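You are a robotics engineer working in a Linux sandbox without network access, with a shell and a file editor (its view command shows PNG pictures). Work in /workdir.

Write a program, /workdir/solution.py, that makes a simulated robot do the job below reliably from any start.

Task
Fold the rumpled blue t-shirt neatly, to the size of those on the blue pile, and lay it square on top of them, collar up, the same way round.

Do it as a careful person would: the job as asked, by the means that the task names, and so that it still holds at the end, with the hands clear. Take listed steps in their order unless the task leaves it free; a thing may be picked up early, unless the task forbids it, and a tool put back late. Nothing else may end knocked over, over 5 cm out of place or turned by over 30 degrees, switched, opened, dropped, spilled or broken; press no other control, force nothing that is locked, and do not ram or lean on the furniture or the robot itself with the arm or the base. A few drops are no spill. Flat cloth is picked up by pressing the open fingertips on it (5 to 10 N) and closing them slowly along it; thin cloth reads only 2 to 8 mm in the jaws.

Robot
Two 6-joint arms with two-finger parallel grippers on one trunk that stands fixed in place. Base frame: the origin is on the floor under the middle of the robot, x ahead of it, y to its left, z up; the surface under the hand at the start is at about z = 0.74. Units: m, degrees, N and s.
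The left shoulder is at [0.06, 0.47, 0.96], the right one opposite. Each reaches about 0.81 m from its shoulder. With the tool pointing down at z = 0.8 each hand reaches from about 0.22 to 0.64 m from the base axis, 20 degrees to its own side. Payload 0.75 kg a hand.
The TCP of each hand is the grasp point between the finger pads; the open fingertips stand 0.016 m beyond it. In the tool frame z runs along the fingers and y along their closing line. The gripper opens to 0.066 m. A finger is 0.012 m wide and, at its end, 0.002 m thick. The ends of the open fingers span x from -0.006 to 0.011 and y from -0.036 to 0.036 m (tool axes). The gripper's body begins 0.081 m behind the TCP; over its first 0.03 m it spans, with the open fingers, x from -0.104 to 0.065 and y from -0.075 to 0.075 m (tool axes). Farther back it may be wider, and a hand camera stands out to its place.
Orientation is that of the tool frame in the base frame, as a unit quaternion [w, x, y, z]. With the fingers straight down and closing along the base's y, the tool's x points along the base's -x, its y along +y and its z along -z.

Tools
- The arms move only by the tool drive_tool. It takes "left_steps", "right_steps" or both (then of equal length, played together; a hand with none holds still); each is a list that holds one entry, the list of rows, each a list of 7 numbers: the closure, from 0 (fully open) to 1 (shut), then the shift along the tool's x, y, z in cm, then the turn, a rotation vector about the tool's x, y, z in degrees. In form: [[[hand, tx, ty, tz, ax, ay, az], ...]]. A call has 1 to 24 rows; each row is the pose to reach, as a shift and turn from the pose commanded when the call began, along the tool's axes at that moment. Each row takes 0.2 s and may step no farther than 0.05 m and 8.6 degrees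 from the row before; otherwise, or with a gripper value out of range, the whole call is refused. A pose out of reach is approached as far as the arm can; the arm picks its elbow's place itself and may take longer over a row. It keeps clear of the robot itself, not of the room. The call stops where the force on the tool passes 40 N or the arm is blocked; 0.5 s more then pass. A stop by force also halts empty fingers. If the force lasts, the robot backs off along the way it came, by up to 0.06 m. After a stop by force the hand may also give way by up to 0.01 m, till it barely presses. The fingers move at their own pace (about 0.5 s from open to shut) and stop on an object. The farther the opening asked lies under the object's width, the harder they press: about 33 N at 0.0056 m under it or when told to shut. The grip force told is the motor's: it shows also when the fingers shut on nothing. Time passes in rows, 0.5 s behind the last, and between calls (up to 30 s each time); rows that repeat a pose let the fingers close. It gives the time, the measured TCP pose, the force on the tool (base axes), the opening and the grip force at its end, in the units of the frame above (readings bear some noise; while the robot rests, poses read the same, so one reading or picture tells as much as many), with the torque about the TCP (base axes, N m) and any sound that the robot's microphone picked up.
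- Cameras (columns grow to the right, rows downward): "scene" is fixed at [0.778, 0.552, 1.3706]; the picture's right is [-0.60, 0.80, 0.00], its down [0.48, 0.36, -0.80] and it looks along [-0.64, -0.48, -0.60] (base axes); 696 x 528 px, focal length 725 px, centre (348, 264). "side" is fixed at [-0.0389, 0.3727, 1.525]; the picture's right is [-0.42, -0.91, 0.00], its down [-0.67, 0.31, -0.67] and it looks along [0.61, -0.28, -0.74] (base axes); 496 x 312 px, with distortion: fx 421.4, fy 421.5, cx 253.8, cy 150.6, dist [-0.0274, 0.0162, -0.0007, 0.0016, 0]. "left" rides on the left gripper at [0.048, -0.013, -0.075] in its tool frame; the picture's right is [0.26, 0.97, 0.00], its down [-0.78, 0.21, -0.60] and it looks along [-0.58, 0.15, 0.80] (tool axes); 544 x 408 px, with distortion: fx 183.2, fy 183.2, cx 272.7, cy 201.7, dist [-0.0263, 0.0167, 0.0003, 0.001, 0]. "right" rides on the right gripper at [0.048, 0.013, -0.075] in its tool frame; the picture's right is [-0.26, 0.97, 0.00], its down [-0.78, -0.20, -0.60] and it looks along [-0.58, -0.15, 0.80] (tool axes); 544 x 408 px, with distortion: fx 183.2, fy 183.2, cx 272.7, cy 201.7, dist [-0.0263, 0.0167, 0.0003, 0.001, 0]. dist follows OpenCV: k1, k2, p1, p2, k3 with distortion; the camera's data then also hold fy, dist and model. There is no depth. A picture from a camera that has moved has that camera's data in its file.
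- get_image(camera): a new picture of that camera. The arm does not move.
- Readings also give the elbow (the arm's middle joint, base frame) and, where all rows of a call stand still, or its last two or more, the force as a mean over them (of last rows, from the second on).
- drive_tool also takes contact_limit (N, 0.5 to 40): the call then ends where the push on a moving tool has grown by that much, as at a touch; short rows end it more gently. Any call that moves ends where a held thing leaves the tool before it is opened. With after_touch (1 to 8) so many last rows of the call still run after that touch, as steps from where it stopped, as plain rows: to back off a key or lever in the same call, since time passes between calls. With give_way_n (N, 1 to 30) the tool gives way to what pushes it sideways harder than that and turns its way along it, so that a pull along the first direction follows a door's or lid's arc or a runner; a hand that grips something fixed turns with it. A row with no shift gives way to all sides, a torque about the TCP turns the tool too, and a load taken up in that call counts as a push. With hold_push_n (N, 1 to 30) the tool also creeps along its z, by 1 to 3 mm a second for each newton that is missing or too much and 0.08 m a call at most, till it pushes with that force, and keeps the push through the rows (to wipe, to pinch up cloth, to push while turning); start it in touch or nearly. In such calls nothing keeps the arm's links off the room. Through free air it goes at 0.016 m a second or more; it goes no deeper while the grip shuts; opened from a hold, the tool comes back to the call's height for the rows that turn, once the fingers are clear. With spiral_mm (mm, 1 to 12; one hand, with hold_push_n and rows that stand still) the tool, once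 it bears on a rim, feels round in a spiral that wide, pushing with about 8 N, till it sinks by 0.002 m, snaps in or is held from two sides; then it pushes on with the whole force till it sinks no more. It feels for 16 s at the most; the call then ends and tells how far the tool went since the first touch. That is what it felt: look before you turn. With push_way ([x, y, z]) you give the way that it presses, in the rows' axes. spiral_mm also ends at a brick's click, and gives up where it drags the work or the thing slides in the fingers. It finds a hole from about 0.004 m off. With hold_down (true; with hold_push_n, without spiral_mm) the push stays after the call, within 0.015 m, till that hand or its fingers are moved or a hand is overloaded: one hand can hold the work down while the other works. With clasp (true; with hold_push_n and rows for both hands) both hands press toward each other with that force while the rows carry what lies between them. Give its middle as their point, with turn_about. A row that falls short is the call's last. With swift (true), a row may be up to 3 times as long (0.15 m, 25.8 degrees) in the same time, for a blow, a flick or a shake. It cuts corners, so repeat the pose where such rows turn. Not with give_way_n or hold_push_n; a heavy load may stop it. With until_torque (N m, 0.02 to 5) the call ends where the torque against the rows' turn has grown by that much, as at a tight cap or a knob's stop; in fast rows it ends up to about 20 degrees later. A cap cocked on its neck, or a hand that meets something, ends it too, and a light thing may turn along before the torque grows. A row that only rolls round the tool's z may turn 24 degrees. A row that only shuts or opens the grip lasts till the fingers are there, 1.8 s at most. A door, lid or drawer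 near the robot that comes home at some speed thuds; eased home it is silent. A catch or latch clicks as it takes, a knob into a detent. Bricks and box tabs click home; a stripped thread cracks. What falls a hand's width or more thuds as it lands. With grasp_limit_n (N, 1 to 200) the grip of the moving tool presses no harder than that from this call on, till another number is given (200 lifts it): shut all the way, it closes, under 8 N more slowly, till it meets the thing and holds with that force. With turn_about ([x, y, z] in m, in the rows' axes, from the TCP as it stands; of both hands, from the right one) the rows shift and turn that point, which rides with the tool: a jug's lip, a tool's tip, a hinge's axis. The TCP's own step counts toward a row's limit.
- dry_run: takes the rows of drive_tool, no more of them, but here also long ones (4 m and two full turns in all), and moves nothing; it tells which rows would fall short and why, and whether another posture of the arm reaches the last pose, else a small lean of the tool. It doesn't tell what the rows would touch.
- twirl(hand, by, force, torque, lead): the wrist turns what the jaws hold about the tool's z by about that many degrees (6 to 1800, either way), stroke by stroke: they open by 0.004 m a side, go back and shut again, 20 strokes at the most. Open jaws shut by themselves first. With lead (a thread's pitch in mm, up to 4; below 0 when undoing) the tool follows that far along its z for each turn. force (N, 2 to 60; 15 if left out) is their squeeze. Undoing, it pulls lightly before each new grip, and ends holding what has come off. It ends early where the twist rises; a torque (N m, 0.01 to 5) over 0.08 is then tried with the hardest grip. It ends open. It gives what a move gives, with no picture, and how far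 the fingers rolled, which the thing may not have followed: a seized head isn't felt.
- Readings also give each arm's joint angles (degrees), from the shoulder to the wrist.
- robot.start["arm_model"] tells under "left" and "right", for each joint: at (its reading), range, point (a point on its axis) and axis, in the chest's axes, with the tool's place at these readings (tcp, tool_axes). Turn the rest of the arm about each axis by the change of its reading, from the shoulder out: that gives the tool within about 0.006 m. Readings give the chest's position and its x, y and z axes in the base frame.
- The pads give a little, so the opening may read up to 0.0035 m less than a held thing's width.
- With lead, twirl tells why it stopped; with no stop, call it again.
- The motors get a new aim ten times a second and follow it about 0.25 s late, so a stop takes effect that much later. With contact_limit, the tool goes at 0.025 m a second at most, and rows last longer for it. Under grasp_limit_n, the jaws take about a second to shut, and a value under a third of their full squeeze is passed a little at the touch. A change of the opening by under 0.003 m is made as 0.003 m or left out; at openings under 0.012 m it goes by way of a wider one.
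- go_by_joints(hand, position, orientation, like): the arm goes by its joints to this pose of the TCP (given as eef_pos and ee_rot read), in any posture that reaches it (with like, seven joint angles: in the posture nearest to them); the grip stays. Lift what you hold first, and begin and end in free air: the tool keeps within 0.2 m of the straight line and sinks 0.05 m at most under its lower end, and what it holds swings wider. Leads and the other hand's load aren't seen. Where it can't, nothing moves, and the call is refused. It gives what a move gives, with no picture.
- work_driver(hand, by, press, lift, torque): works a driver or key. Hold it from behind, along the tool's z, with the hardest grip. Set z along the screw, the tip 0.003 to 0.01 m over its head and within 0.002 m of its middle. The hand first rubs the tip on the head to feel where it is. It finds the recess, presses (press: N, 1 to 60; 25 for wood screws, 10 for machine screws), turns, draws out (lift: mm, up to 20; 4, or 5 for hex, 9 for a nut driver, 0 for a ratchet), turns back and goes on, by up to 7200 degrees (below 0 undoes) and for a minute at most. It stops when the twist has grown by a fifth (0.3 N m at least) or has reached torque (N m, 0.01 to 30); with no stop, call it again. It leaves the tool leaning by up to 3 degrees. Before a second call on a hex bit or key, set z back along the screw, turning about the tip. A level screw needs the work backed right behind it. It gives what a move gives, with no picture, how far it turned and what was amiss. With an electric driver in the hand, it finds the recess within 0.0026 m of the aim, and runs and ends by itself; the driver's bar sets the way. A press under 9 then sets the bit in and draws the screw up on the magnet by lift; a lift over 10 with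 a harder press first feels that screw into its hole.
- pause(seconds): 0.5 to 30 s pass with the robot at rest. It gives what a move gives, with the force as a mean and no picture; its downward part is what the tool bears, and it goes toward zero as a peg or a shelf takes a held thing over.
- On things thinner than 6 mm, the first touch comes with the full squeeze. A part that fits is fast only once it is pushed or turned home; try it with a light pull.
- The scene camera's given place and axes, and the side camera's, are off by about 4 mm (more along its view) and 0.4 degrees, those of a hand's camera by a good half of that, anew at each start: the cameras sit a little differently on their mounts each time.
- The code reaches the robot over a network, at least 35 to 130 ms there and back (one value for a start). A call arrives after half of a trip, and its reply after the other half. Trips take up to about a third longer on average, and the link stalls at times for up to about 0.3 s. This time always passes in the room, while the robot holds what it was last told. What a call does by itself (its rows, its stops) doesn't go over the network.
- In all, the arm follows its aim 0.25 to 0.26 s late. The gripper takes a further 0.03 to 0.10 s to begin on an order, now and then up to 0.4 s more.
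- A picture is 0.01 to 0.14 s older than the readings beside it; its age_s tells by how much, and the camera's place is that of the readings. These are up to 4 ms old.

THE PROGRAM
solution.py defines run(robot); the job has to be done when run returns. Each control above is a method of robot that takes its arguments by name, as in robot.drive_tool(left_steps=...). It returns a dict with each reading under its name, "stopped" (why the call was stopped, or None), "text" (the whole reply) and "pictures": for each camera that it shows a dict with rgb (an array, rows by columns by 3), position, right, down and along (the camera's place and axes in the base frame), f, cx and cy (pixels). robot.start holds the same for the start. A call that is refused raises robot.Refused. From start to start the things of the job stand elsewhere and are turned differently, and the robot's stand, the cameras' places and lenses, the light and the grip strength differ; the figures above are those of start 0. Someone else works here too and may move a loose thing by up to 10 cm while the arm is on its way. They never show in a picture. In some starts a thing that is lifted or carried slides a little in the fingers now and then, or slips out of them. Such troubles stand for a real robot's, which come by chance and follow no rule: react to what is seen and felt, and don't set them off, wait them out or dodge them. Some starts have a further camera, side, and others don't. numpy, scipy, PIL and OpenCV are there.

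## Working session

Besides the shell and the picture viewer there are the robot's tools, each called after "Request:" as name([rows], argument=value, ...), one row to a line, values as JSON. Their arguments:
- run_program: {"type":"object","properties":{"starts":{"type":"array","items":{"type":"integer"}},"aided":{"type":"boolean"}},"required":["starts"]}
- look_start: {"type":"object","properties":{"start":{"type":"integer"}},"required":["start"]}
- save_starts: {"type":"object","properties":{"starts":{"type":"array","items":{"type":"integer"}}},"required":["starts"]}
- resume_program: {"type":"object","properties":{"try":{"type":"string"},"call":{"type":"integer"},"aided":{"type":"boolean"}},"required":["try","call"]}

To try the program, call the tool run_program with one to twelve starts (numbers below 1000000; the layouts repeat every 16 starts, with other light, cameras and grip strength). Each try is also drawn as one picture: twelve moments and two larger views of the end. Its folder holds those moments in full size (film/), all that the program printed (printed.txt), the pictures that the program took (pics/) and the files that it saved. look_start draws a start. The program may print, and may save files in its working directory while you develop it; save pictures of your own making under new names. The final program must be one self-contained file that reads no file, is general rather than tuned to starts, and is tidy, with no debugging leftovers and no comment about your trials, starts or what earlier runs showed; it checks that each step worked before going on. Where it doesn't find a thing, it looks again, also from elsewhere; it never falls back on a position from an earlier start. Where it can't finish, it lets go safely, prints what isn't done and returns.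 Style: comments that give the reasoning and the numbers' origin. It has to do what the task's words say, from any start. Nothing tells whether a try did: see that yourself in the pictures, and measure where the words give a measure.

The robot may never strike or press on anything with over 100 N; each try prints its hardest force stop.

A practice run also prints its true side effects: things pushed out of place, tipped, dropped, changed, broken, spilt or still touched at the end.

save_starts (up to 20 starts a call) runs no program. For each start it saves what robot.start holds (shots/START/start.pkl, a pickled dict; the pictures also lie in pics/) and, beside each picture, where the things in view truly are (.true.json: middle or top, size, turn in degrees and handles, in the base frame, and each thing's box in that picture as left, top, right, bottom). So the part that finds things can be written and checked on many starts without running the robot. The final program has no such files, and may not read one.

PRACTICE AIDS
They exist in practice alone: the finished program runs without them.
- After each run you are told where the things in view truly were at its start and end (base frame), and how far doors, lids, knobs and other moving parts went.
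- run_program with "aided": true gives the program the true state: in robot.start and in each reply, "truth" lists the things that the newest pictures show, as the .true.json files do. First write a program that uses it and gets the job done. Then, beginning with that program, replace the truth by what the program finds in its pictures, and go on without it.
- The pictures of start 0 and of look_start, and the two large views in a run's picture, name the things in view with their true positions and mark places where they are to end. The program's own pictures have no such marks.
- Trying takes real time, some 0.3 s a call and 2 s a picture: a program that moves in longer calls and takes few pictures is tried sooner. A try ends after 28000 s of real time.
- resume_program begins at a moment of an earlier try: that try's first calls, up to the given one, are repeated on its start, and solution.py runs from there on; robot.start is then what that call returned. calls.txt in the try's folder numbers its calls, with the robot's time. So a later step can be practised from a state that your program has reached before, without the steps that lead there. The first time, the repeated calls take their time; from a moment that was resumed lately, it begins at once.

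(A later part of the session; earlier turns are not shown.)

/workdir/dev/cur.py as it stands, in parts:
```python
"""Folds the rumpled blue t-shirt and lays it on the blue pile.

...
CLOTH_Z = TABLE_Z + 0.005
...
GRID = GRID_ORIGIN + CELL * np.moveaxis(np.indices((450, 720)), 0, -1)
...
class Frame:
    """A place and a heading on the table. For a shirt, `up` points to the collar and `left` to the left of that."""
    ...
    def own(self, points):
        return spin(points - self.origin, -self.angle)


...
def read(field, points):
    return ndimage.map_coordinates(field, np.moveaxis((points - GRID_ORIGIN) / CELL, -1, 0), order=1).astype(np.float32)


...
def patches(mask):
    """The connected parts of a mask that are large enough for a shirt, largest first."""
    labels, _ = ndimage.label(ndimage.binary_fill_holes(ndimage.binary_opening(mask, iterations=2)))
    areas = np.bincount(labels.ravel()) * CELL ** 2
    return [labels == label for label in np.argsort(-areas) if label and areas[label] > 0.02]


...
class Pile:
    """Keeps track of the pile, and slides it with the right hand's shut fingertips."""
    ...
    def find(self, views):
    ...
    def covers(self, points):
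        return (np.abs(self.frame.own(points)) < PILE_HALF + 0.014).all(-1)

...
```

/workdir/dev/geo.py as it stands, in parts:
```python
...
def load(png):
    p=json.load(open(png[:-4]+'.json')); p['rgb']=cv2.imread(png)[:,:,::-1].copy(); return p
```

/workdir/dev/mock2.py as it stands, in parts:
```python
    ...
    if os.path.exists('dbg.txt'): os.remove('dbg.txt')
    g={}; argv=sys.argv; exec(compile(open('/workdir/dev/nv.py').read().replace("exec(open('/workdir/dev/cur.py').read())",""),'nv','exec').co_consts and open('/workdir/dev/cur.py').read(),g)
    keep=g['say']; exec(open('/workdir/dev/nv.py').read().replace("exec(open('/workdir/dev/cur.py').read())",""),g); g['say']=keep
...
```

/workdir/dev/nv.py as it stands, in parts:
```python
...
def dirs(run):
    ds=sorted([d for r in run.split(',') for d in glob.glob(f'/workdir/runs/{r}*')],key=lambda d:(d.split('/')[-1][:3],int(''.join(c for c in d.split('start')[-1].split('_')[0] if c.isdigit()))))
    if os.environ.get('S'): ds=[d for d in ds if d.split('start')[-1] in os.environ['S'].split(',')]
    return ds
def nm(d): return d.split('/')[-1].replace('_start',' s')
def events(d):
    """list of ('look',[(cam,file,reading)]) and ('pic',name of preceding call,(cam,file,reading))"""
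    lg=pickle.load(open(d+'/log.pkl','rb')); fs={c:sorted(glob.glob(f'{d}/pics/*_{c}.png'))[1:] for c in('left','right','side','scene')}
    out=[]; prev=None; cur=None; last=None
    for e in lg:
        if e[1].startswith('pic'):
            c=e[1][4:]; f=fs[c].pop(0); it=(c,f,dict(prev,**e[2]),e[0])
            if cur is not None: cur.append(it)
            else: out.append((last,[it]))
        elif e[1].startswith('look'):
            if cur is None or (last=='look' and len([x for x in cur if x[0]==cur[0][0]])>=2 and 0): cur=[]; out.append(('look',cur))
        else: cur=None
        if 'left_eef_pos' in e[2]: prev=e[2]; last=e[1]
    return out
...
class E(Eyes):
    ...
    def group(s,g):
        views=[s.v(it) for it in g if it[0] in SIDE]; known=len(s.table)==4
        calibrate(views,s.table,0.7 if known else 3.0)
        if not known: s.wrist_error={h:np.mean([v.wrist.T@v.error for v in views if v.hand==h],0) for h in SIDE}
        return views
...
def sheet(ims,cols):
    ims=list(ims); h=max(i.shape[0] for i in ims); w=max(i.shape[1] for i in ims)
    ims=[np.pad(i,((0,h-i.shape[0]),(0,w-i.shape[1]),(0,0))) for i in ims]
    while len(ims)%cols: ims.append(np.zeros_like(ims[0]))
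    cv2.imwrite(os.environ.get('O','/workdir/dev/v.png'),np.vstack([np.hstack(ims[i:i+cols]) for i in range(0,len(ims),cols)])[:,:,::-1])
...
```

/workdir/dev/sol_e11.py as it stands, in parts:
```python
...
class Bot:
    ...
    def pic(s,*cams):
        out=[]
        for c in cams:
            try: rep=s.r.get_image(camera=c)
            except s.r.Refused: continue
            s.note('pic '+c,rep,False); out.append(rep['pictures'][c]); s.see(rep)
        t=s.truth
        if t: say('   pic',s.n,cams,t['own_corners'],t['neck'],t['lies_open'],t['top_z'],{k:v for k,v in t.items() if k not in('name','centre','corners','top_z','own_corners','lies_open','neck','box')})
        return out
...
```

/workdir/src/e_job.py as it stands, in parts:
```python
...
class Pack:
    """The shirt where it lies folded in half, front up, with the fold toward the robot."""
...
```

```bash
cd /workdir && P=1 O=dev/v2.png python dev/stk.py 018 4; python dev/stk.py 018 4
```

```text
018 s400 0.292 L 0.349 gap 0.047 v 0 | pile [ 0.437 -0.303] -77 true-mine [ 0.005 -0.002] -0.5 | neck [0.13  0.025] corners [-0.174 -0.136] [ 0.125 -0.126] [0.112 0.144] [-0.206  0.129] 0.824
018 s401 0.294 L 0.357 gap 0.053 v 2 | pile [ 0.455 -0.323] -75 true-mine [-0.002  0.003] -0.1 | neck [ 0.144 -0.   ] corners [-0.172 -0.143] [ 0.124 -0.169] [0.133 0.121] [-0.19   0.133] 0.829
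018 s402 0.302 L 0.366 gap 0.066 v 3 | pile [ 0.434 -0.307] -76 true-mine [ 0.003 -0.002] 0.0 | neck [ 0.159 -0.023] corners [-0.208 -0.167] [ 0.132 -0.154] [0.135 0.108] [-0.265  0.092] 0.829
018 s403 0.288 L 0.357 gap 0.052 v 2 | pile [ 0.443 -0.31 ] -76 true-mine [-0.001  0.   ] -1.0 | neck [0.14  0.025] corners [-0.174 -0.143] [ 0.129 -0.152] [0.122 0.144] [-0.256  0.12 ] 0.836
018 s404 0.268 L 0.353 gap 0.066 v 0 | pile [ 0.447 -0.311] -70 true-mine [ 0.003 -0.   ] 0.3 | neck [ 0.129 -0.012] corners [-0.18  -0.131] [ 0.143 -0.152] [0.129 0.131] [-0.205  0.138] 0.823
018 s405 0.284 L 0.352 gap 0.066 v 1 | pile [ 0.437 -0.309] -80 true-mine [ 0.001 -0.   ] -0.3 | neck [0.156 0.008] corners [-0.186 -0.137] [ 0.123 -0.155] [0.139 0.143] [-0.258  0.14 ] 0.838
018 s407 0.278 L 0.349 gap 0.066 v 3 | pile [ 0.452 -0.292] -77 true-mine [ 0.005 -0.001] -0.5 | neck [0.147 0.002] corners [-0.169 -0.13 ] [ 0.108 -0.154] [0.153 0.112] [-0.187  0.144] 0.834
018 s409 0.296 L 0.35 gap 0.047 v 0 | pile [ 0.448 -0.3  ] -75 true-mine [0.002 0.004] -0.1 | neck [ 0.151 -0.   ] corners [-0.177 -0.143] [ 0.131 -0.156] [0.136 0.135] [-0.187  0.129] 0.831
018 s410 0.309 L 0.361 gap 0.062 v 0 | pile [ 0.473 -0.316] -72 true-mine [0.001 0.006] -0.5 | neck [ 0.14  -0.013] corners [-0.178 -0.139] [ 0.135 -0.149] [0.126 0.109] [-0.181  0.141] 0.832
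018 s413 0.281 L 0.354 gap 0.066 v 0 | pile [ 0.45  -0.311] -85 true-mine [ 0.001 -0.001] 0.1 | neck [ 0.119 -0.005] corners [-0.171 -0.141] [ 0.11  -0.153] [0.137 0.099] [-0.188  0.141] 0.823
018 s414 0.284 L 0.35 gap 0.066 v 1 | pile [ 0.457 -0.301] -78 true-mine [0.003 0.006] -0.7 | neck [ 0.145 -0.006] corners [-0.19  -0.132] [ 0.11  -0.161] [0.13 0.13] [-0.243  0.135] 0.832
018 s415 0.296 L 0.35 gap 0.047 v 2 | pile [ 0.436 -0.298] -74 true-mine [0.003 0.004] -0.6 | neck [0.151 0.004] corners [-0.181 -0.134] [ 0.127 -0.15 ] [0.129 0.128] [-0.177  0.136] 0.829
```

View /workdir/dev/v.png

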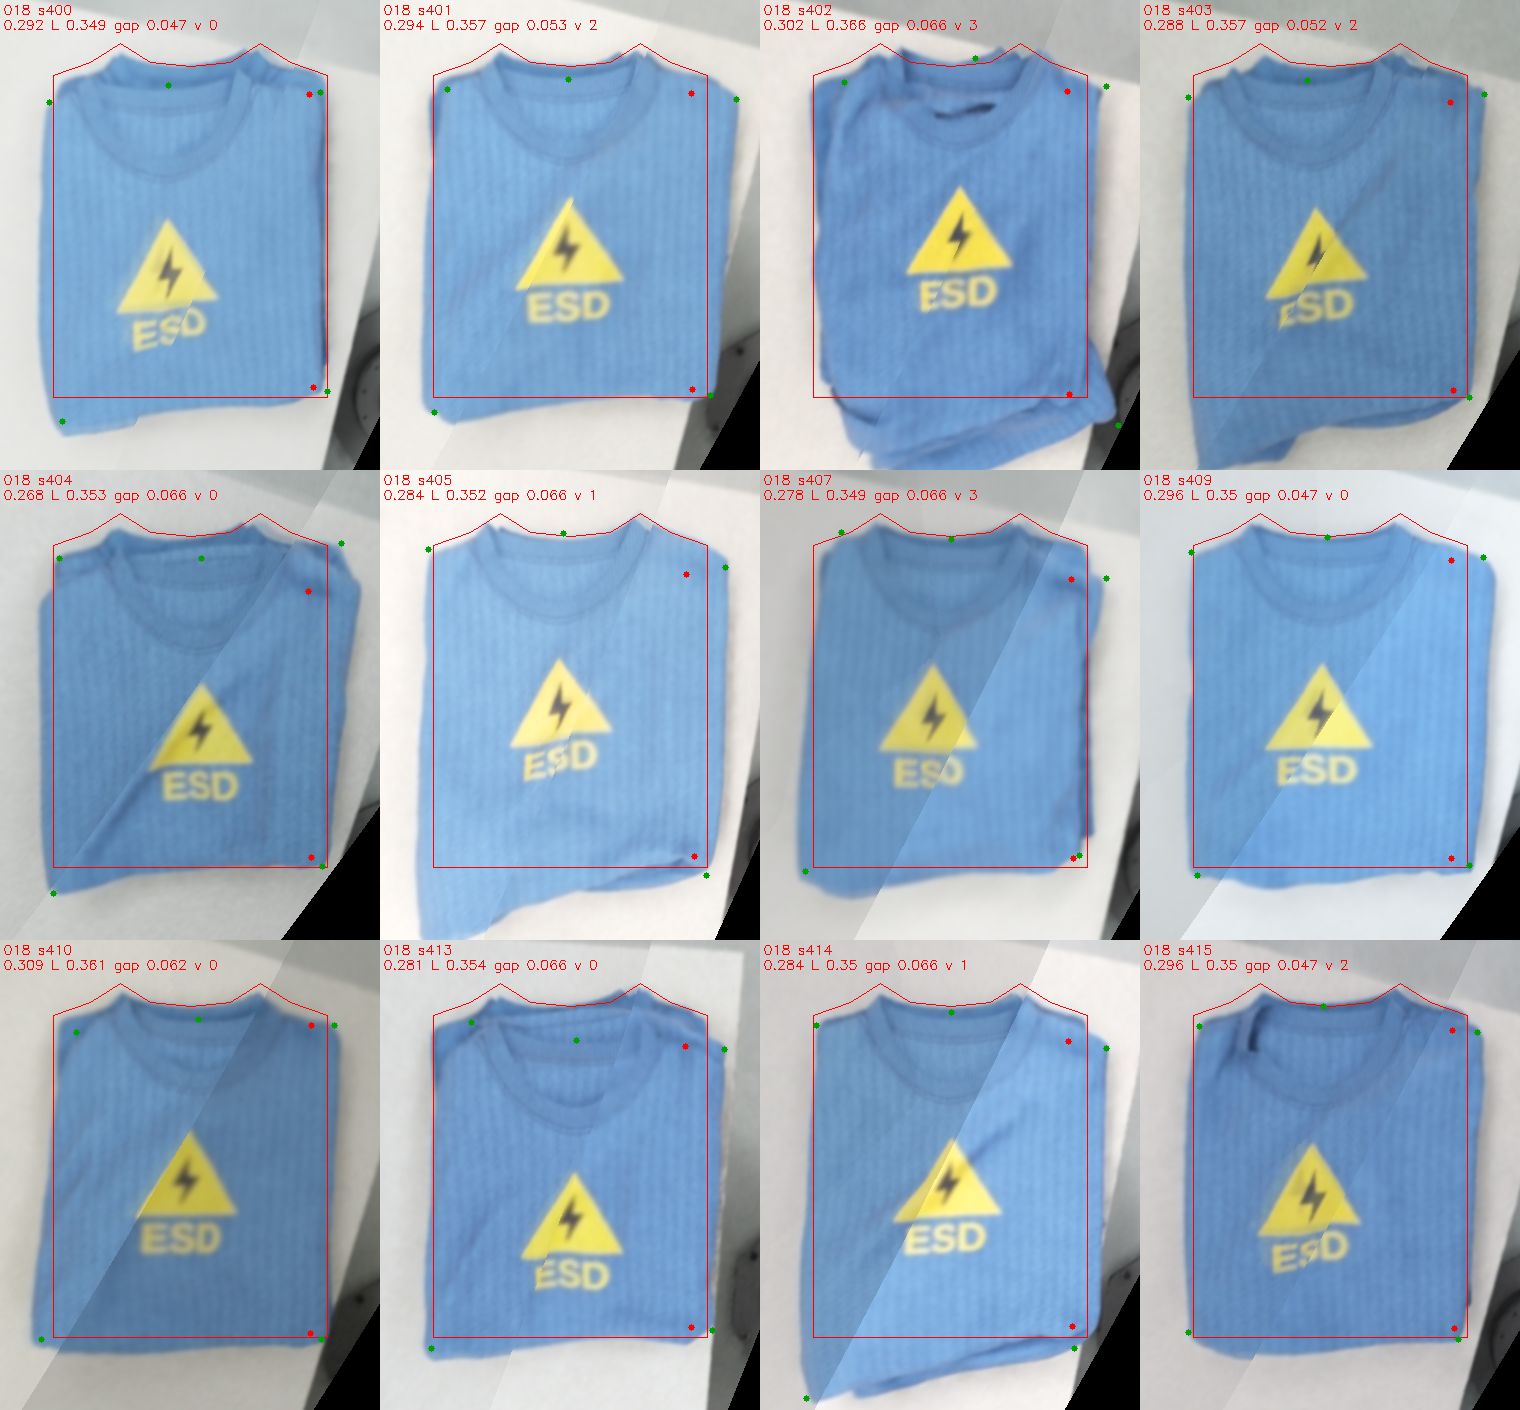

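View /workdir/dev/v2.png

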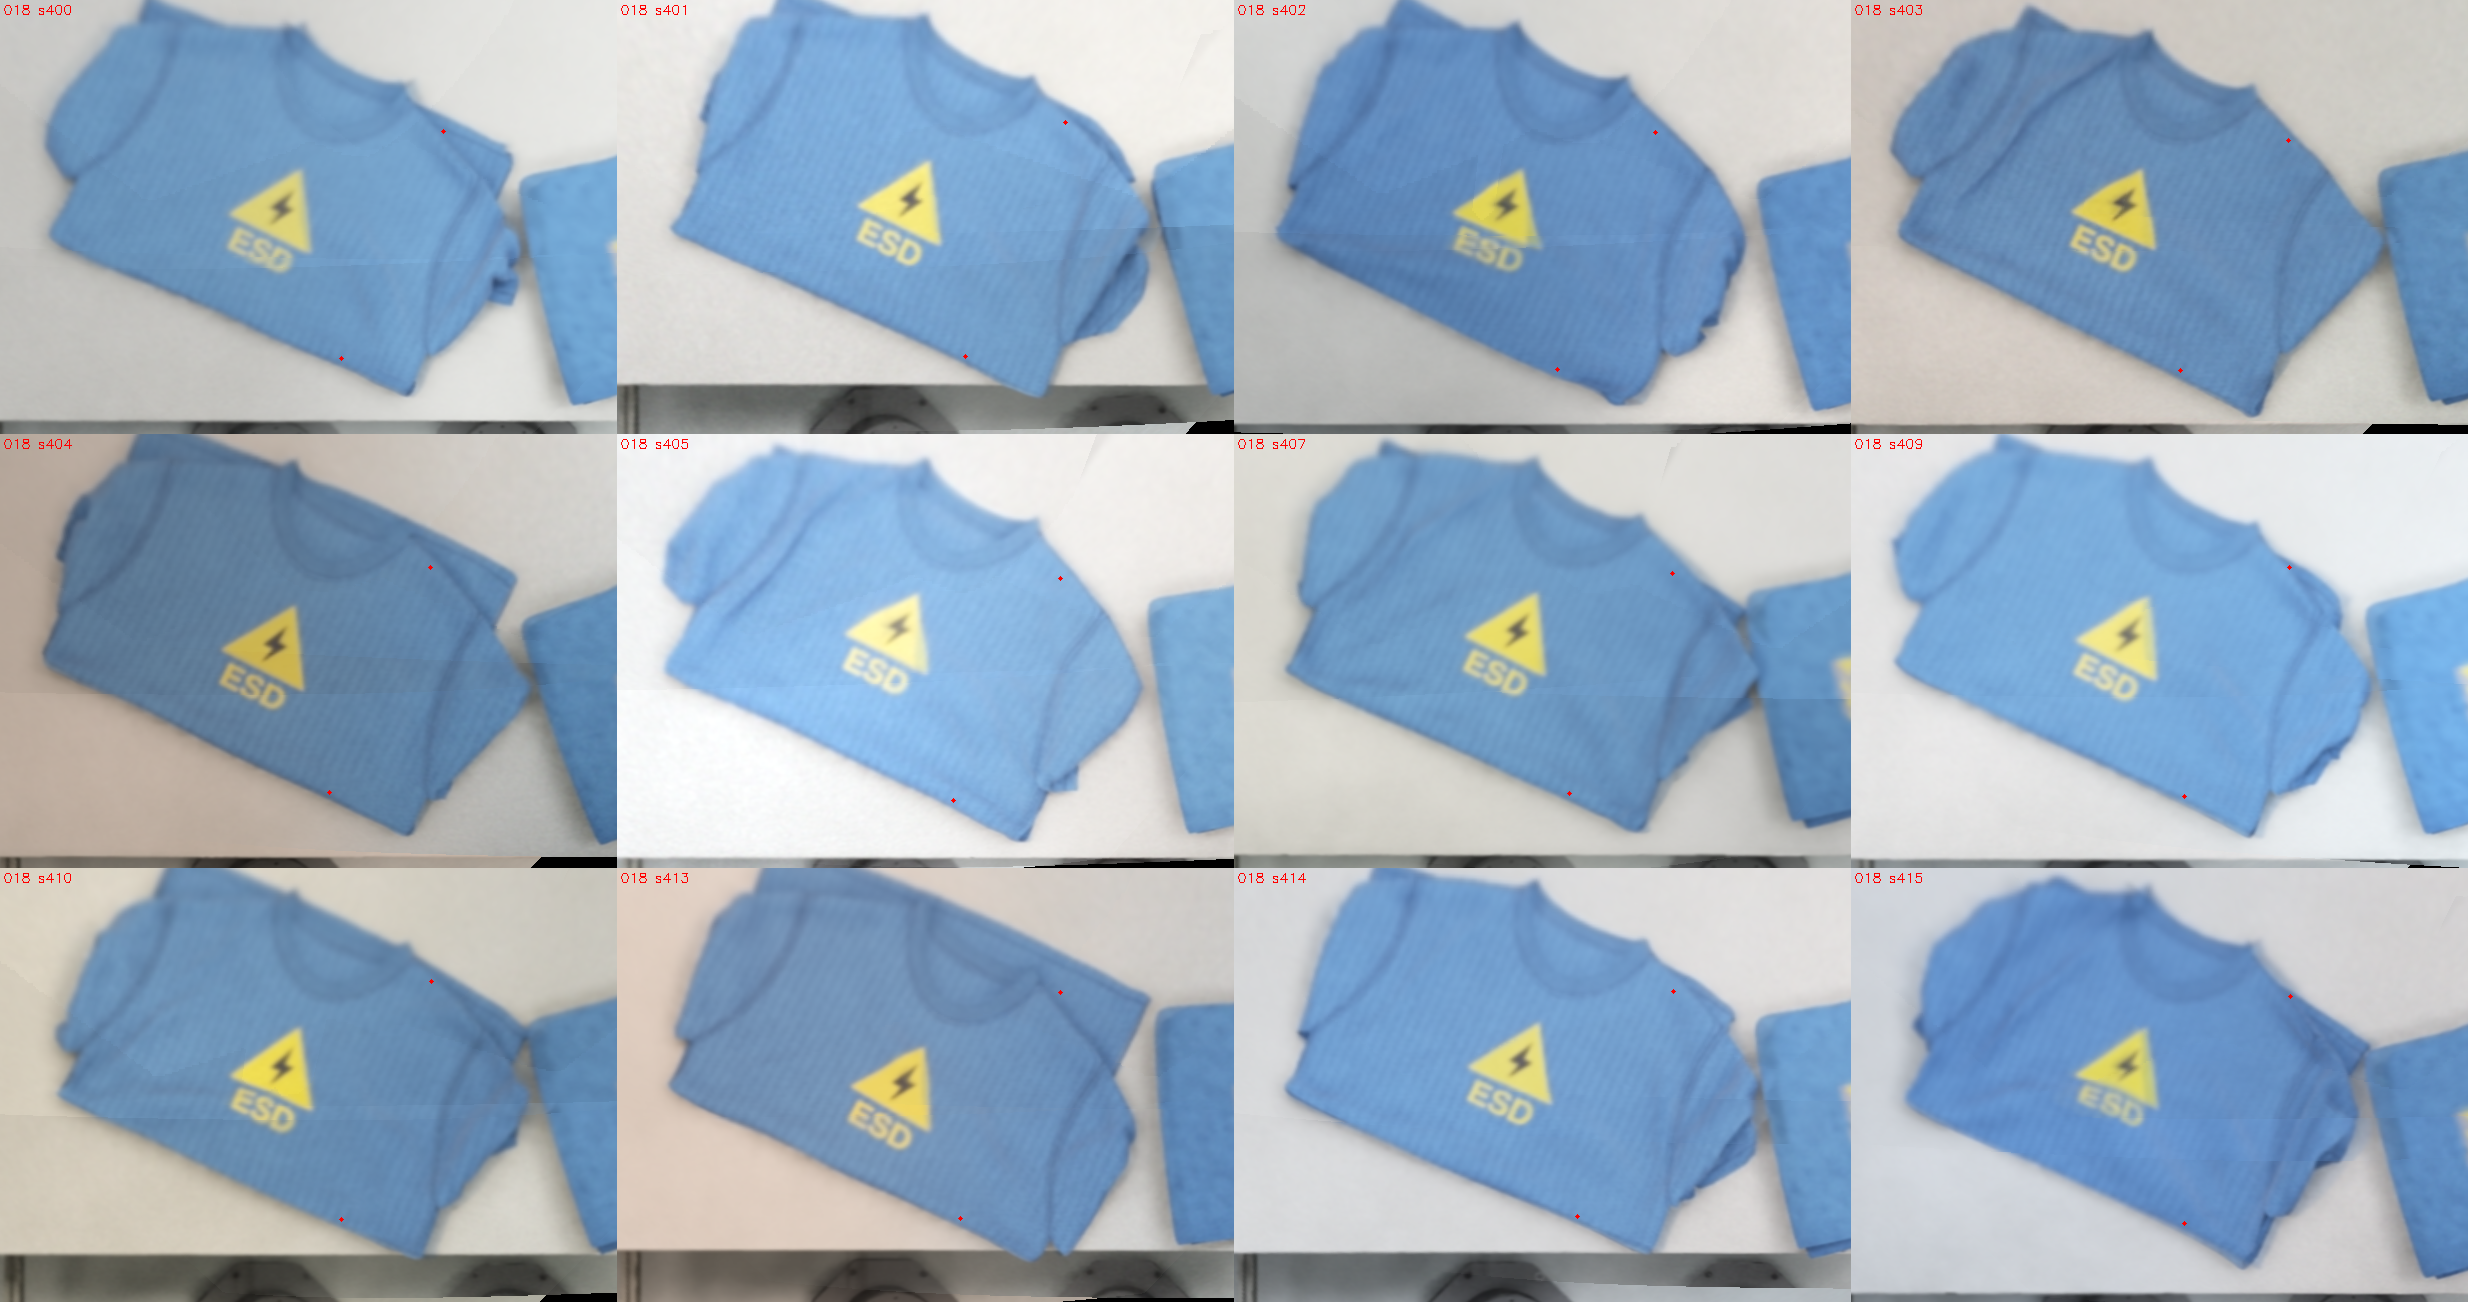

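```bash
cd /workdir && cat > dev/t7.py <<'EOF'
exec(open('/workdir/dev/nv.py').read())
import re
np.set_printoptions(precision=3,suppress=True,linewidth=250,legacy='1.25')
def say(*a): S.append(a)
ims=[]
for d in dirs(sys.argv[1]):
    L=[g for k,g in events(d) if k=='look' and len(g)>=4 and {'left','right'}<={x[0] for x in g}]; e=E(); print(nm(d))
    lg=pickle.load(open(d+'/log.pkl','rb'))
    for i,g in enumerate(L):
        S=[]; V=e.group(g); P=Pile(None,e)
        if i==0: continue
        try: P.find(V)
        except Setback: continue
        plan=e.plan(V,CLOTH_Z); plan.cloth[P.covers(GRID)]=0
        m=patches(plan.cloth>0)
        if not m: continue
        k=Pack(plan,m[0]); a=S[-1]
        tr=[x for x in lg if x[0]<=g[3][3] and x[2].get('truth')]
        s=[y for x in tr for y in x[2]['truth'] if y['name']=='blue t-shirt'][-1]
        nxt=next((x[1] for x in lg if x[0]>g[3][3] and x[1] not in('look',) and not x[1].startswith('pic') and x[1] not in ('pinch','shut')),None)
        foot=Frame(a[1],a[2]); front=Frame(a[5],a[6]); col=Frame(a[9],a[10])
        print('  ',i,'foot',round(a[2],1),round(a[3],2),'print',foot.own(front.origin),round(a[6]-a[2],1),round(a[7],2),'collar',foot.own(col.origin),round(a[10]-a[2],1),round(a[11],2),'| neck',foot.own(np.array(s['neck'][:2])),'own',*foot.own(np.array(s['own_corners'])[:,:2]),'->',nxt)
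EOF
python dev/t7.py 018; python - <<'EOF'
import pickle
lg=pickle.load(open('/workdir/runs/018_start400/log.pkl','rb'))
print([y for x in lg if x[2].get('truth') for y in x[2]['truth'] if y['name']=='blue t-shirt'][-1])
EOF
```

```text
018 s400
   1 foot 4.0 0.8 print [0.33  0.007] -1.5 0.55 collar [0.315 0.021] -1.5 0.56 | neck [0.165 0.012] own [0.293 0.232] [ 0.257 -0.216] [ 0.181 -0.335] [0.194 0.258] -> push
   2 foot 4.0 0.79 print [0.33  0.009] -2.0 0.54 collar [0.315 0.023] -1.5 0.55 | neck [0.165 0.014] own [0.293 0.234] [ 0.257 -0.214] [ 0.18  -0.333] [0.194 0.26 ] -> hang_by_foot
   3 foot -23.5 0.91 print [ 0.34 -0.01] -2.5 0.64 collar [ 0.352 -0.008] -3.0 0.82 | neck [ 0.331 -0.009] own [0.313 0.243] [ 0.313 -0.233] [ 0.173 -0.292] [0.177 0.234] -> lay_on_pile
018 s401
   1 foot 1.5 0.92 print [ 0.33  -0.009] -2.0 0.45 collar [ 0.322 -0.033] -5.0 0.58 | neck [0.148 0.016] own [0.311 0.235] [ 0.273 -0.234] [ 0.211 -0.322] [0.206 0.293] -> push
   2 foot 1.5 0.92 print [0.33  0.012] -0.5 0.45 collar [0.328 0.036] -4.5 0.54 | neck [0.148 0.017] own [0.312 0.235] [ 0.273 -0.233] [ 0.216 -0.307] [0.206 0.294] -> hang_by_foot
   3 foot -24.5 0.95 print [ 0.348 -0.004] -1.5 0.71 collar [0.356 0.004] -3.0 0.82 | neck [0.335 0.005] own [0.321 0.251] [ 0.283 -0.231] [ 0.212 -0.263] [0.172 0.254] -> lay_on_pile
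018 s402
   1 foot 0.5 0.85 print [ 0.334 -0.007] -2.5 0.53 collar [ 0.312 -0.031] 1.0 0.57 | neck [0.138 0.007] own [0.28  0.235] [ 0.279 -0.225] [ 0.2   -0.325] [0.188 0.275] -> push
   2 foot 1.0 0.84 print [ 0.332 -0.011] -3.0 0.49 collar [ 0.311 -0.007] -0.5 0.54 | neck [0.139 0.004] own [0.283 0.23 ] [ 0.278 -0.23 ] [ 0.198 -0.329] [0.191 0.271] -> hang_by_foot
   3 foot -25.5 0.91 print [0.353 0.018] 4.0 0.71 collar [0.361 0.012] 0.0 0.88 | neck [0.342 0.004] own [0.332 0.218] [ 0.251 -0.241] [ 0.174 -0.268] [0.161 0.221] -> lay_on_pile
018 s403
   1 foot 0.5 0.9 print [ 0.332 -0.004] -4.0 0.48 collar [ 0.306 -0.011] -10.0 0.2 | neck [0.145 0.015] own [0.271 0.232] [ 0.262 -0.226] [ 0.212 -0.326] [0.196 0.285] -> push
   2 foot 0.5 0.9 print [ 0.332 -0.002] -3.5 0.46 collar [ 0.305 -0.023] -9.5 0.23 | neck [0.145 0.014] own [0.271 0.23 ] [ 0.262 -0.227] [ 0.212 -0.328] [0.196 0.283] -> hang_by_foot
   3 foot -26.5 0.93 print [0.353 0.022] 2.5 0.75 collar [0.357 0.004] -0.5 0.87 | neck [0.338 0.006] own [0.322 0.212] [ 0.262 -0.247] [ 0.227 -0.266] [0.182 0.251] -> lay_on_pile
018 s404
   1 foot 0.0 0.94 print [0.354 0.012] 1.0 0.49 collar [0.327 0.033] 9.0 0.11 | neck [0.156 0.022] own [0.3   0.214] [ 0.279 -0.234] [ 0.197 -0.294] [0.181 0.296] -> push
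   2 foot 0.0 0.94 print [0.354 0.012] 1.0 0.49 collar [0.327 0.033] 9.0 0.11 | neck [0.156 0.022] own [0.3   0.214] [ 0.279 -0.234] [ 0.197 -0.294] [0.181 0.296] -> push
   3 foot -0.5 0.94 print [0.354 0.006] 0.0 0.48 collar [0.328 0.019] 6.0 0.11 | neck [0.155 0.021] own [0.298 0.215] [ 0.281 -0.234] [ 0.199 -0.294] [0.178 0.296] -> hang_by_foot
   4 foot -25.0 0.97 print [0.354 0.03 ] 4.5 0.78 collar [0.356 0.026] 2.0 0.89 | neck [0.34  0.022] own [0.331 0.211] [ 0.25  -0.242] [ 0.21 -0.29] [0.171 0.238] -> hang_by_foot
   5 foot -25.5 0.94 print [ 0.336 -0.005] -1.0 0.8 collar [0.36  0.013] 1.0 0.59 | neck [ 0.327 -0.008] own [0.327 0.25 ] [ 0.333 -0.233] [ 0.185 -0.271] [0.169 0.246] -> lay_on_pile
018 s405
   1 foot 1.5 0.85 print [ 0.331 -0.019] -7.5 0.49 collar [ 0.319 -0.027] -1.0 0.57 | neck [0.152 0.017] own [0.3   0.236] [ 0.274 -0.223] [ 0.206 -0.313] [0.215 0.282] -> push
   2 foot 1.5 0.84 print [ 0.332 -0.02 ] -7.5 0.49 collar [ 0.319 -0.031] -1.0 0.56 | neck [0.152 0.016] own [0.3   0.234] [ 0.274 -0.225] [ 0.206 -0.315] [0.215 0.28 ] -> hang_by_foot
   3 foot -25.5 0.92 print [ 0.363 -0.009] -3.5 0.48 collar [ 0.355 -0.008] -2.5 0.86 | neck [ 0.341 -0.008] own [0.303 0.228] [ 0.263 -0.219] [ 0.178 -0.241] [0.202 0.246] -> lay_on_pile
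018 s407
   1 foot 4.0 0.88 print [ 0.338 -0.018] -5.0 0.5 collar [ 0.311 -0.039] -7.0 0.43 | neck [0.145 0.012] own [0.296 0.226] [ 0.252 -0.226] [ 0.191 -0.344] [0.207 0.232] -> push
   2 foot 4.0 0.88 print [ 0.338 -0.02 ] -5.5 0.49 collar [ 0.31 -0.04] -9.5 0.38 | neck [0.145 0.011] own [0.296 0.225] [ 0.252 -0.227] [ 0.191 -0.345] [0.208 0.232] -> hang_by_foot
   3 foot -24.0 0.88 print [ 0.355 -0.012] -3.0 0.69 collar [ 0.353 -0.014] -3.0 0.87 | neck [ 0.336 -0.012] own [0.304 0.232] [ 0.298 -0.243] [ 0.213 -0.282] [0.194 0.224] -> lay_on_pile
018 s409
   1 foot 2.5 0.79 print [0.324 0.001] -3.0 0.47 collar [0.314 0.001] 0.5 0.59 | neck [0.138 0.028] own [0.284 0.249] [ 0.261 -0.212] [ 0.202 -0.312] [0.218 0.307] -> push
   2 foot 2.5 0.79 print [0.324 0.003] -2.5 0.45 collar [0.314 0.005] 1.0 0.61 | neck [0.138 0.028] own [0.285 0.249] [ 0.262 -0.212] [ 0.202 -0.312] [0.218 0.307] -> hang_by_foot
   3 foot 2.5 0.79 print [0.322 0.004] -3.0 0.47 collar [0.314 0.006] 1.0 0.6 | neck [0.138 0.029] own [0.285 0.249] [ 0.261 -0.212] [ 0.202 -0.312] [0.218 0.307] -> hang_by_foot
   4 foot 2.5 0.79 print [0.324 0.003] -2.5 0.46 collar [0.314 0.007] 1.0 0.6 | neck [0.138 0.029] own [0.285 0.25 ] [ 0.262 -0.212] [ 0.202 -0.311] [0.218 0.308] -> hang_by_foot
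   5 foot -25.0 0.92 print [ 0.352 -0.002] -2.0 0.66 collar [ 0.352 -0.002] -4.0 0.87 | neck [ 0.333 -0.001] own [0.312 0.251] [ 0.284 -0.218] [ 0.183 -0.255] [0.192 0.248] -> lay_on_pile
018 s410
   1 foot 0.5 0.8 print [ 0.322 -0.043] -10.5 0.49 collar [ 0.324 -0.067] -2.5 0.56 | neck [0.142 0.003] own [0.276 0.251] [ 0.281 -0.206] [ 0.2   -0.331] [0.203 0.263] -> push
   2 foot 0.5 0.8 print [ 0.322 -0.041] -10.5 0.46 collar [ 0.325 -0.065] -2.5 0.55 | neck [0.142 0.003] own [0.276 0.251] [ 0.281 -0.206] [ 0.203 -0.327] [0.204 0.263] -> hang_by_foot
   3 foot -24.5 0.89 print [0.34 0.01] 2.0 0.73 collar [ 0.355 -0.013] -2.0 0.62 | neck [0.327 0.001] own [0.338 0.227] [ 0.31  -0.245] [ 0.214 -0.271] [0.161 0.229] -> lay_on_pile
018 s413
   1 foot 2.0 0.85 print [ 0.317 -0.004] -4.5 0.47 collar [0.311 0.01 ] 2.5 0.61 | neck [0.117 0.021] own [0.266 0.238] [ 0.251 -0.218] [ 0.172 -0.294] [0.218 0.309] -> push
   2 foot 2.0 0.85 print [ 0.318 -0.003] -4.0 0.46 collar [0.309 0.01 ] 2.5 0.61 | neck [0.117 0.021] own [0.266 0.238] [ 0.251 -0.218] [ 0.171 -0.292] [0.218 0.309] -> release
   3 foot 2.0 0.85 print [ 0.318 -0.003] -4.0 0.46 collar [0.309 0.01 ] 2.5 0.61 | neck [0.117 0.021] own [0.266 0.238] [ 0.251 -0.218] [ 0.171 -0.292] [0.218 0.309] -> release
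   4 foot 2.0 0.85 print [ 0.318 -0.005] -4.5 0.46 collar [0.311 0.01 ] 2.5 0.61 | neck [0.117 0.021] own [0.266 0.238] [ 0.251 -0.218] [ 0.171 -0.292] [0.218 0.309] -> release
   5 foot 2.0 0.85 print [ 0.318 -0.003] -4.0 0.47 collar [0.309 0.01 ] 2.5 0.61 | neck [0.117 0.021] own [0.266 0.238] [ 0.251 -0.218] [ 0.171 -0.292] [0.218 0.309] -> release
   6 foot 2.0 0.85 print [ 0.318 -0.005] -4.5 0.46 collar [0.309 0.014] 2.5 0.6 | neck [0.117 0.021] own [0.266 0.238] [ 0.251 -0.218] [ 0.171 -0.292] [0.218 0.309] -> hang_by_foot
   7 foot -25.5 0.88 print [ 0.324 -0.015] -4.0 0.68 collar [0.349 0.001] -4.0 0.44 | neck [ 0.307 -0.016] own [0.328 0.257] [ 0.331 -0.233] [ 0.135 -0.257] [0.169 0.261] -> hang_by_foot
   8 foot -25.0 0.87 print [ 0.321 -0.02 ] -4.0 0.75 collar [ 0.341 -0.019] -12.0 0.24 | neck [ 0.309 -0.019] own [0.334 0.254] [ 0.342 -0.234] [ 0.135 -0.252] [0.17 0.25] -> lay_on_pile
018 s414
   1 foot 2.0 0.87 print [ 0.32  -0.004] -3.5 0.57 collar [0.316 0.02 ] 0.0 0.57 | neck [0.15 0.02] own [0.29  0.253] [ 0.282 -0.21 ] [ 0.201 -0.315] [0.198 0.303] -> push
   2 foot 2.0 0.87 print [ 0.319 -0.012] -4.0 0.57 collar [0.317 0.012] 0.0 0.57 | neck [0.15  0.015] own [0.29  0.248] [ 0.282 -0.215] [ 0.201 -0.32 ] [0.198 0.298] -> push
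   3 foot 2.0 0.87 print [ 0.32  -0.004] -3.5 0.56 collar [0.316 0.02 ] 0.0 0.58 | neck [0.15  0.021] own [0.29  0.253] [ 0.282 -0.21 ] [ 0.204 -0.309] [0.199 0.303] -> hang_by_foot
   4 foot -23.5 0.93 print [ 0.348 -0.002] -0.5 0.62 collar [ 0.354 -0.006] -2.5 0.84 | neck [ 0.339 -0.004] own [0.314 0.258] [ 0.294 -0.203] [ 0.198 -0.272] [0.185 0.239] -> lay_on_pile
018 s415
   1 foot 2.0 0.86 print [0.32  0.016] -1.0 0.56 collar [0.318 0.034] 1.5 0.59 | neck [0.152 0.022] own [0.318 0.229] [ 0.273 -0.23 ] [ 0.201 -0.31 ] [0.175 0.272] -> push
   2 foot 2.0 0.86 print [0.318 0.005] -3.5 0.55 collar [0.317 0.028] 1.5 0.57 | neck [0.152 0.023] own [0.318 0.229] [ 0.273 -0.23 ] [ 0.201 -0.31 ] [0.176 0.272] -> hang_by_foot
   3 foot -24.5 0.85 print [0.346 0.004] 0.5 0.56 collar [ 0.354 -0.006] -2.0 0.78 | neck [0.339 0.003] own [0.305 0.211] [ 0.295 -0.247] [ 0.178 -0.251] [0.156 0.232] -> lay_on_pile
{'name': 'blue t-shirt', 'centre': [0.409, -0.287, 0.794], 'corners': [[0.568, -0.145, 0.789], [0.252, -0.169, 0.782], [0.29, -0.434, 0.794], [0.588, -0.416, 0.791]], 'top_z': 0.824, 'own_corners': [[0.514, -0.32, 0.781], [0.573, -0.349, 0.781], [0.473, -0.285, 0.796], [0.442, -0.339, 0.78]], 'lies_open': 0.28, 'neck': [0.59, -0.264, 0.784]}
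```

```bash
cd /workdir && cat dev/hang.py; cat dev/zs.py; grep -n "hang_by_foot" -A2 runs/018_start402/dbg.txt | head -80; ls runs/018_start402/film runs/018_start402/pics | head -120 | tr '\n' ' '
```

```text
exec(open('/workdir/dev/nv.py').read())
def proj(p,pts):
    A=np.array([p['right'],p['down'],p['along']]).T; l=(pts-np.array(p['position']))@A; x,y=l[...,0]/np.maximum(l[...,2],1e-6),l[...,1]/np.maximum(l[...,2],1e-6)
    r2=np.minimum(x*x+y*y,5); k1,k2,p1,p2,k3=p.get('dist',[0]*5); k=1+r2*(k1+r2*k2)
    return np.stack([x*k*p['f']+p['cx'],y*k*p.get('fy',p['f'])+p['cy']],-1).astype(np.float32)
ims=[]
for d in dirs(sys.argv[1]):
    if 'laid on' not in open(d+'/dbg.txt').read(): continue
    ev=[g for k,g in events(d) if k=='lay_on_pile']; its=[it for g in ev for it in g if it[0] in('scene','side')][:4]
    for it in its:
        p=load(it[1]); L,R=pose_of(it[2],'left')[0],pose_of(it[2],'right')[0]; f=Frame(L[:2],heading(R[:2]-L[:2])); res=0.0012
        Z,U=np.meshgrid(np.arange(L[2]+0.05,0.74,-res),np.arange(0.45,-0.15,-res),indexing='ij'); pts=np.dstack([f.at(U,0),Z])
        im=cv2.remap(p['rgb'],proj(p,pts),None,cv2.INTER_LINEAR).copy()
        if (im.sum(-1)>0).mean()<0.15: continue
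        px=lambda u,z:(int((0.45-u)/res),int((L[2]+0.05-z)/res))
        cv2.line(im,px(0,L[2]),px(0,0.74),(255,0,0),1); cv2.circle(im,px(0,L[2]),3,(255,0,0),-1); cv2.circle(im,px(np.linalg.norm(R[:2]-L[:2]),R[2]),3,(255,0,0),-1)
        for k in np.arange(0,0.6,0.1): cv2.line(im,px(0.01,L[2]-k),px(-0.05,L[2]-k),(255,0,0),1)
        cv2.putText(im,nm(d)+' '+os.path.basename(it[1]),(3,14),0,0.5,(255,0,0),1); ims.append(im)
sheet(ims,int(sys.argv[2]))
exec(open('/workdir/dev/nv.py').read())
def proj(p,pts):
    A=np.array([p['right'],p['down'],p['along']]).T; l=(pts-np.array(p['position']))@A; x,y=l[...,0]/np.maximum(l[...,2],1e-6),l[...,1]/np.maximum(l[...,2],1e-6)
    return np.stack([x*p['f']+p['cx'],y*p.get('fy',p['f'])+p['cy']],-1)
ims=[]; cam,idx=sys.argv[2].split(':')
for d in dirs(sys.argv[1]):
    its=[it for k,g in events(d) if k=='lay_on_pile' for it in g if it[0]==cam]
    if len(its)<=int(idx): continue
    it=its[int(idx)]; p=load(it[1]); m=(pose_of(it[2],'left')[0]+pose_of(it[2],'right')[0])/2; m[2]=(m[2]+0.76)/2
    c=proj(p,m); r=0.27*p['f']/np.linalg.norm(m-p['position']); k=250/r
    im=cv2.warpAffine(p['rgb'],np.array([[k,0,250-k*c[0]],[0,k,250-k*c[1]]]),(500,500),flags=cv2.INTER_CUBIC)
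    if (im.sum(-1)>0).mean()<0.3: continue
    cv2.putText(im,nm(d),(3,14),0,0.5,(255,0,0),1); ims.append(im)
sheet(ims,int(sys.argv[3]))
191:[102 hang_by_foot t=149.6 real=1206]  
192-    l [0.311 0.458 0.807] off [-9.  1.  5.] F[-0. -2. -8.] w0.0034 
193-    r [0.312 0.039 0.786] off [ -5.  -9. -20.] F[-0.  0. -6.] w0.004 
194:[103 hang_by_foot t=150.4 real=1217] go_by_joints 
195-    l [0.318 0.458 0.802] off [-2.  0. -0.] F[-1. -0.  4.] w0.0034 
196-    r [0.312 0.039 0.787] off [ -5. -10. -19.] F[ 0.  1. -6.] w0.004 
197:[104 hang_by_foot t=151.2 real=1229] go_by_joints 
198-    l [0.318 0.458 0.802] off [-2.  0. -1.] F[-1.  0.  3.] w0.0034 
199-    r [0.314 0.043 0.787] off [ -3.  -6. -19.] F[ 6. 12. -1.] w0.004 
200:[105 hang_by_foot t=156.0 real=1302]  
201-    l [0.775 0.283 1.152] off [  0.  -1. -18.] F[-18.   5.  -6.] w0.0034 
202-    r [ 0.596 -0.09   1.158] off [ -3.   3. -12.] F[-14.  -9.  -9.] w0.0038 
203:[107 hang_by_foot t=157.5 real=1324]  
204-    l [0.774 0.282 1.096] off [ -0.  -1. -14.] F[-15.   3.  -4.] w0.0034 
205-    r [ 0.599 -0.091  1.1  ] off [ -0.   2. -10.] F[-9. -6. -4.] w0.0038 
206:[108 hang_by_foot t=158.9 real=1343]  
207-    l [0.727 0.304 1.034] off [  2.  -3. -45.] F[-0. -0. -7.] w0.0034 
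208-    r [ 0.55  -0.072  1.067] off [ 1. -1. -7.] F[2. 1. 4.] w0.0038 
209:[109 hang_by_foot t=161.4 real=1379]  
210-    l [0.594 0.366 0.961] off [-1. -3. -4.] F[ 2. -1.  3.] w0.0034 
211-    r [ 0.422 -0.013  0.925] off [-0. -4. -7.] F[-11. -15.  -4.] w0.0038 
212:[110 hang_by_foot t=163.8 real=1421]  
213-    l [0.47  0.425 0.779] off [ -7.  -1. -15.] F[11. -3. -4.] w0.0034 
214-    r [0.302 0.045 0.789] off [ 1. -6. -8.] F[ -7. -16.   2.] w0.0038 
215:[111 hang_by_foot t=164.8 real=1437]  
216-    l [0.465 0.428 0.769] off [-3. -2. -6.] F[ 6. -1.  2.] w0.0034 
217-    r [0.287 0.055 0.765] off [ 2. -4. -4.] F[ 1. -1.  4.] w0.0038 
runs/018_start402/film: 00_0s.png 01_27s.png 02_51s.png 03_58s.png 04_81s.png 05_105s.png 06_134s.png 07_176s.png 08_207s.png 09_235s.png 10_283s.png 11_349s.png  runs/018_start402/pics: 000_left.json 000_left.png 000_right.json 000_right.png 000_scene.json 000_scene.png 000_side.json 000_side.png 002_left.json 002_left.png 003_right.json 003_right.png 005_left.json 005_left.png 006_right.json 006_right.png 010_left.json 010_left.png 011_right.json 011_right.png 014_left.json 014_left.png 015_right.json 015_right.png 029_left.json 029_left.png 031_left.json 031_left.png 032_scene.json 032_scene.png 035_left.json 035_left.png 039_left.json 039_left.png 046_scene.json 046_scene.png 051_scene.json 051_scene.png 060_left.json 060_left.png 061_right.json 061_right.png 063_left.json 063_left.png 064_right.json 064_right.png 072_right.json 072_right.png 075_right.json 075_right.png 083_right.json 083_right.png 085_right.json 085_right.png 093_right.json 093_right.png 095_right.json 095_right.png 103_right.json 103_right.png 105_right.json 105_right.png 107_left.json 107_left.png 108_right.json 108_right.png 111_left.json 111_left.png 112_right.json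 112_right.png 115_left.json 115_left.png 116_right.json 116_right.png 119_left.json 119_left.png 120_right.json 120_right.png 127_scene.json 127_scene.png 136_left.json 136_left.png 137_right.json 137_right.png 139_left.json 139_left.png 140_right.json 140_right.png 144_right.json 144_right.png 147_right.json 147_right.png 152_left.json 152_left.png 155_left.json 155_left.png 159_scene.json 159_scene.png 160_side.json 160_side.png 161_right.json 161_right.png 165_scene.json 165_scene.png 166_side.json 
```

```bash
cd /workdir && cat > dev/fh.py <<'EOF'
exec(open('/workdir/dev/nv.py').read())
ims=[]
for d in dirs(sys.argv[1]):
    its=[it for k,g in events(d) if k=='hang_by_foot' for it in g if it[0]==sys.argv[2]]
    for it in its[:int(os.environ.get('N',1))]:
        im=load(it[1])['rgb'].copy(); im=cv2.resize(im,None,fx=0.75,fy=0.75,interpolation=cv2.INTER_AREA); cv2.putText(im,nm(d),(3,14),0,0.5,(255,0,0),1); ims.append(im)
sheet(ims,int(sys.argv[3]))
EOF
python dev/fh.py 018 scene 4
```

```text
(no output)
```

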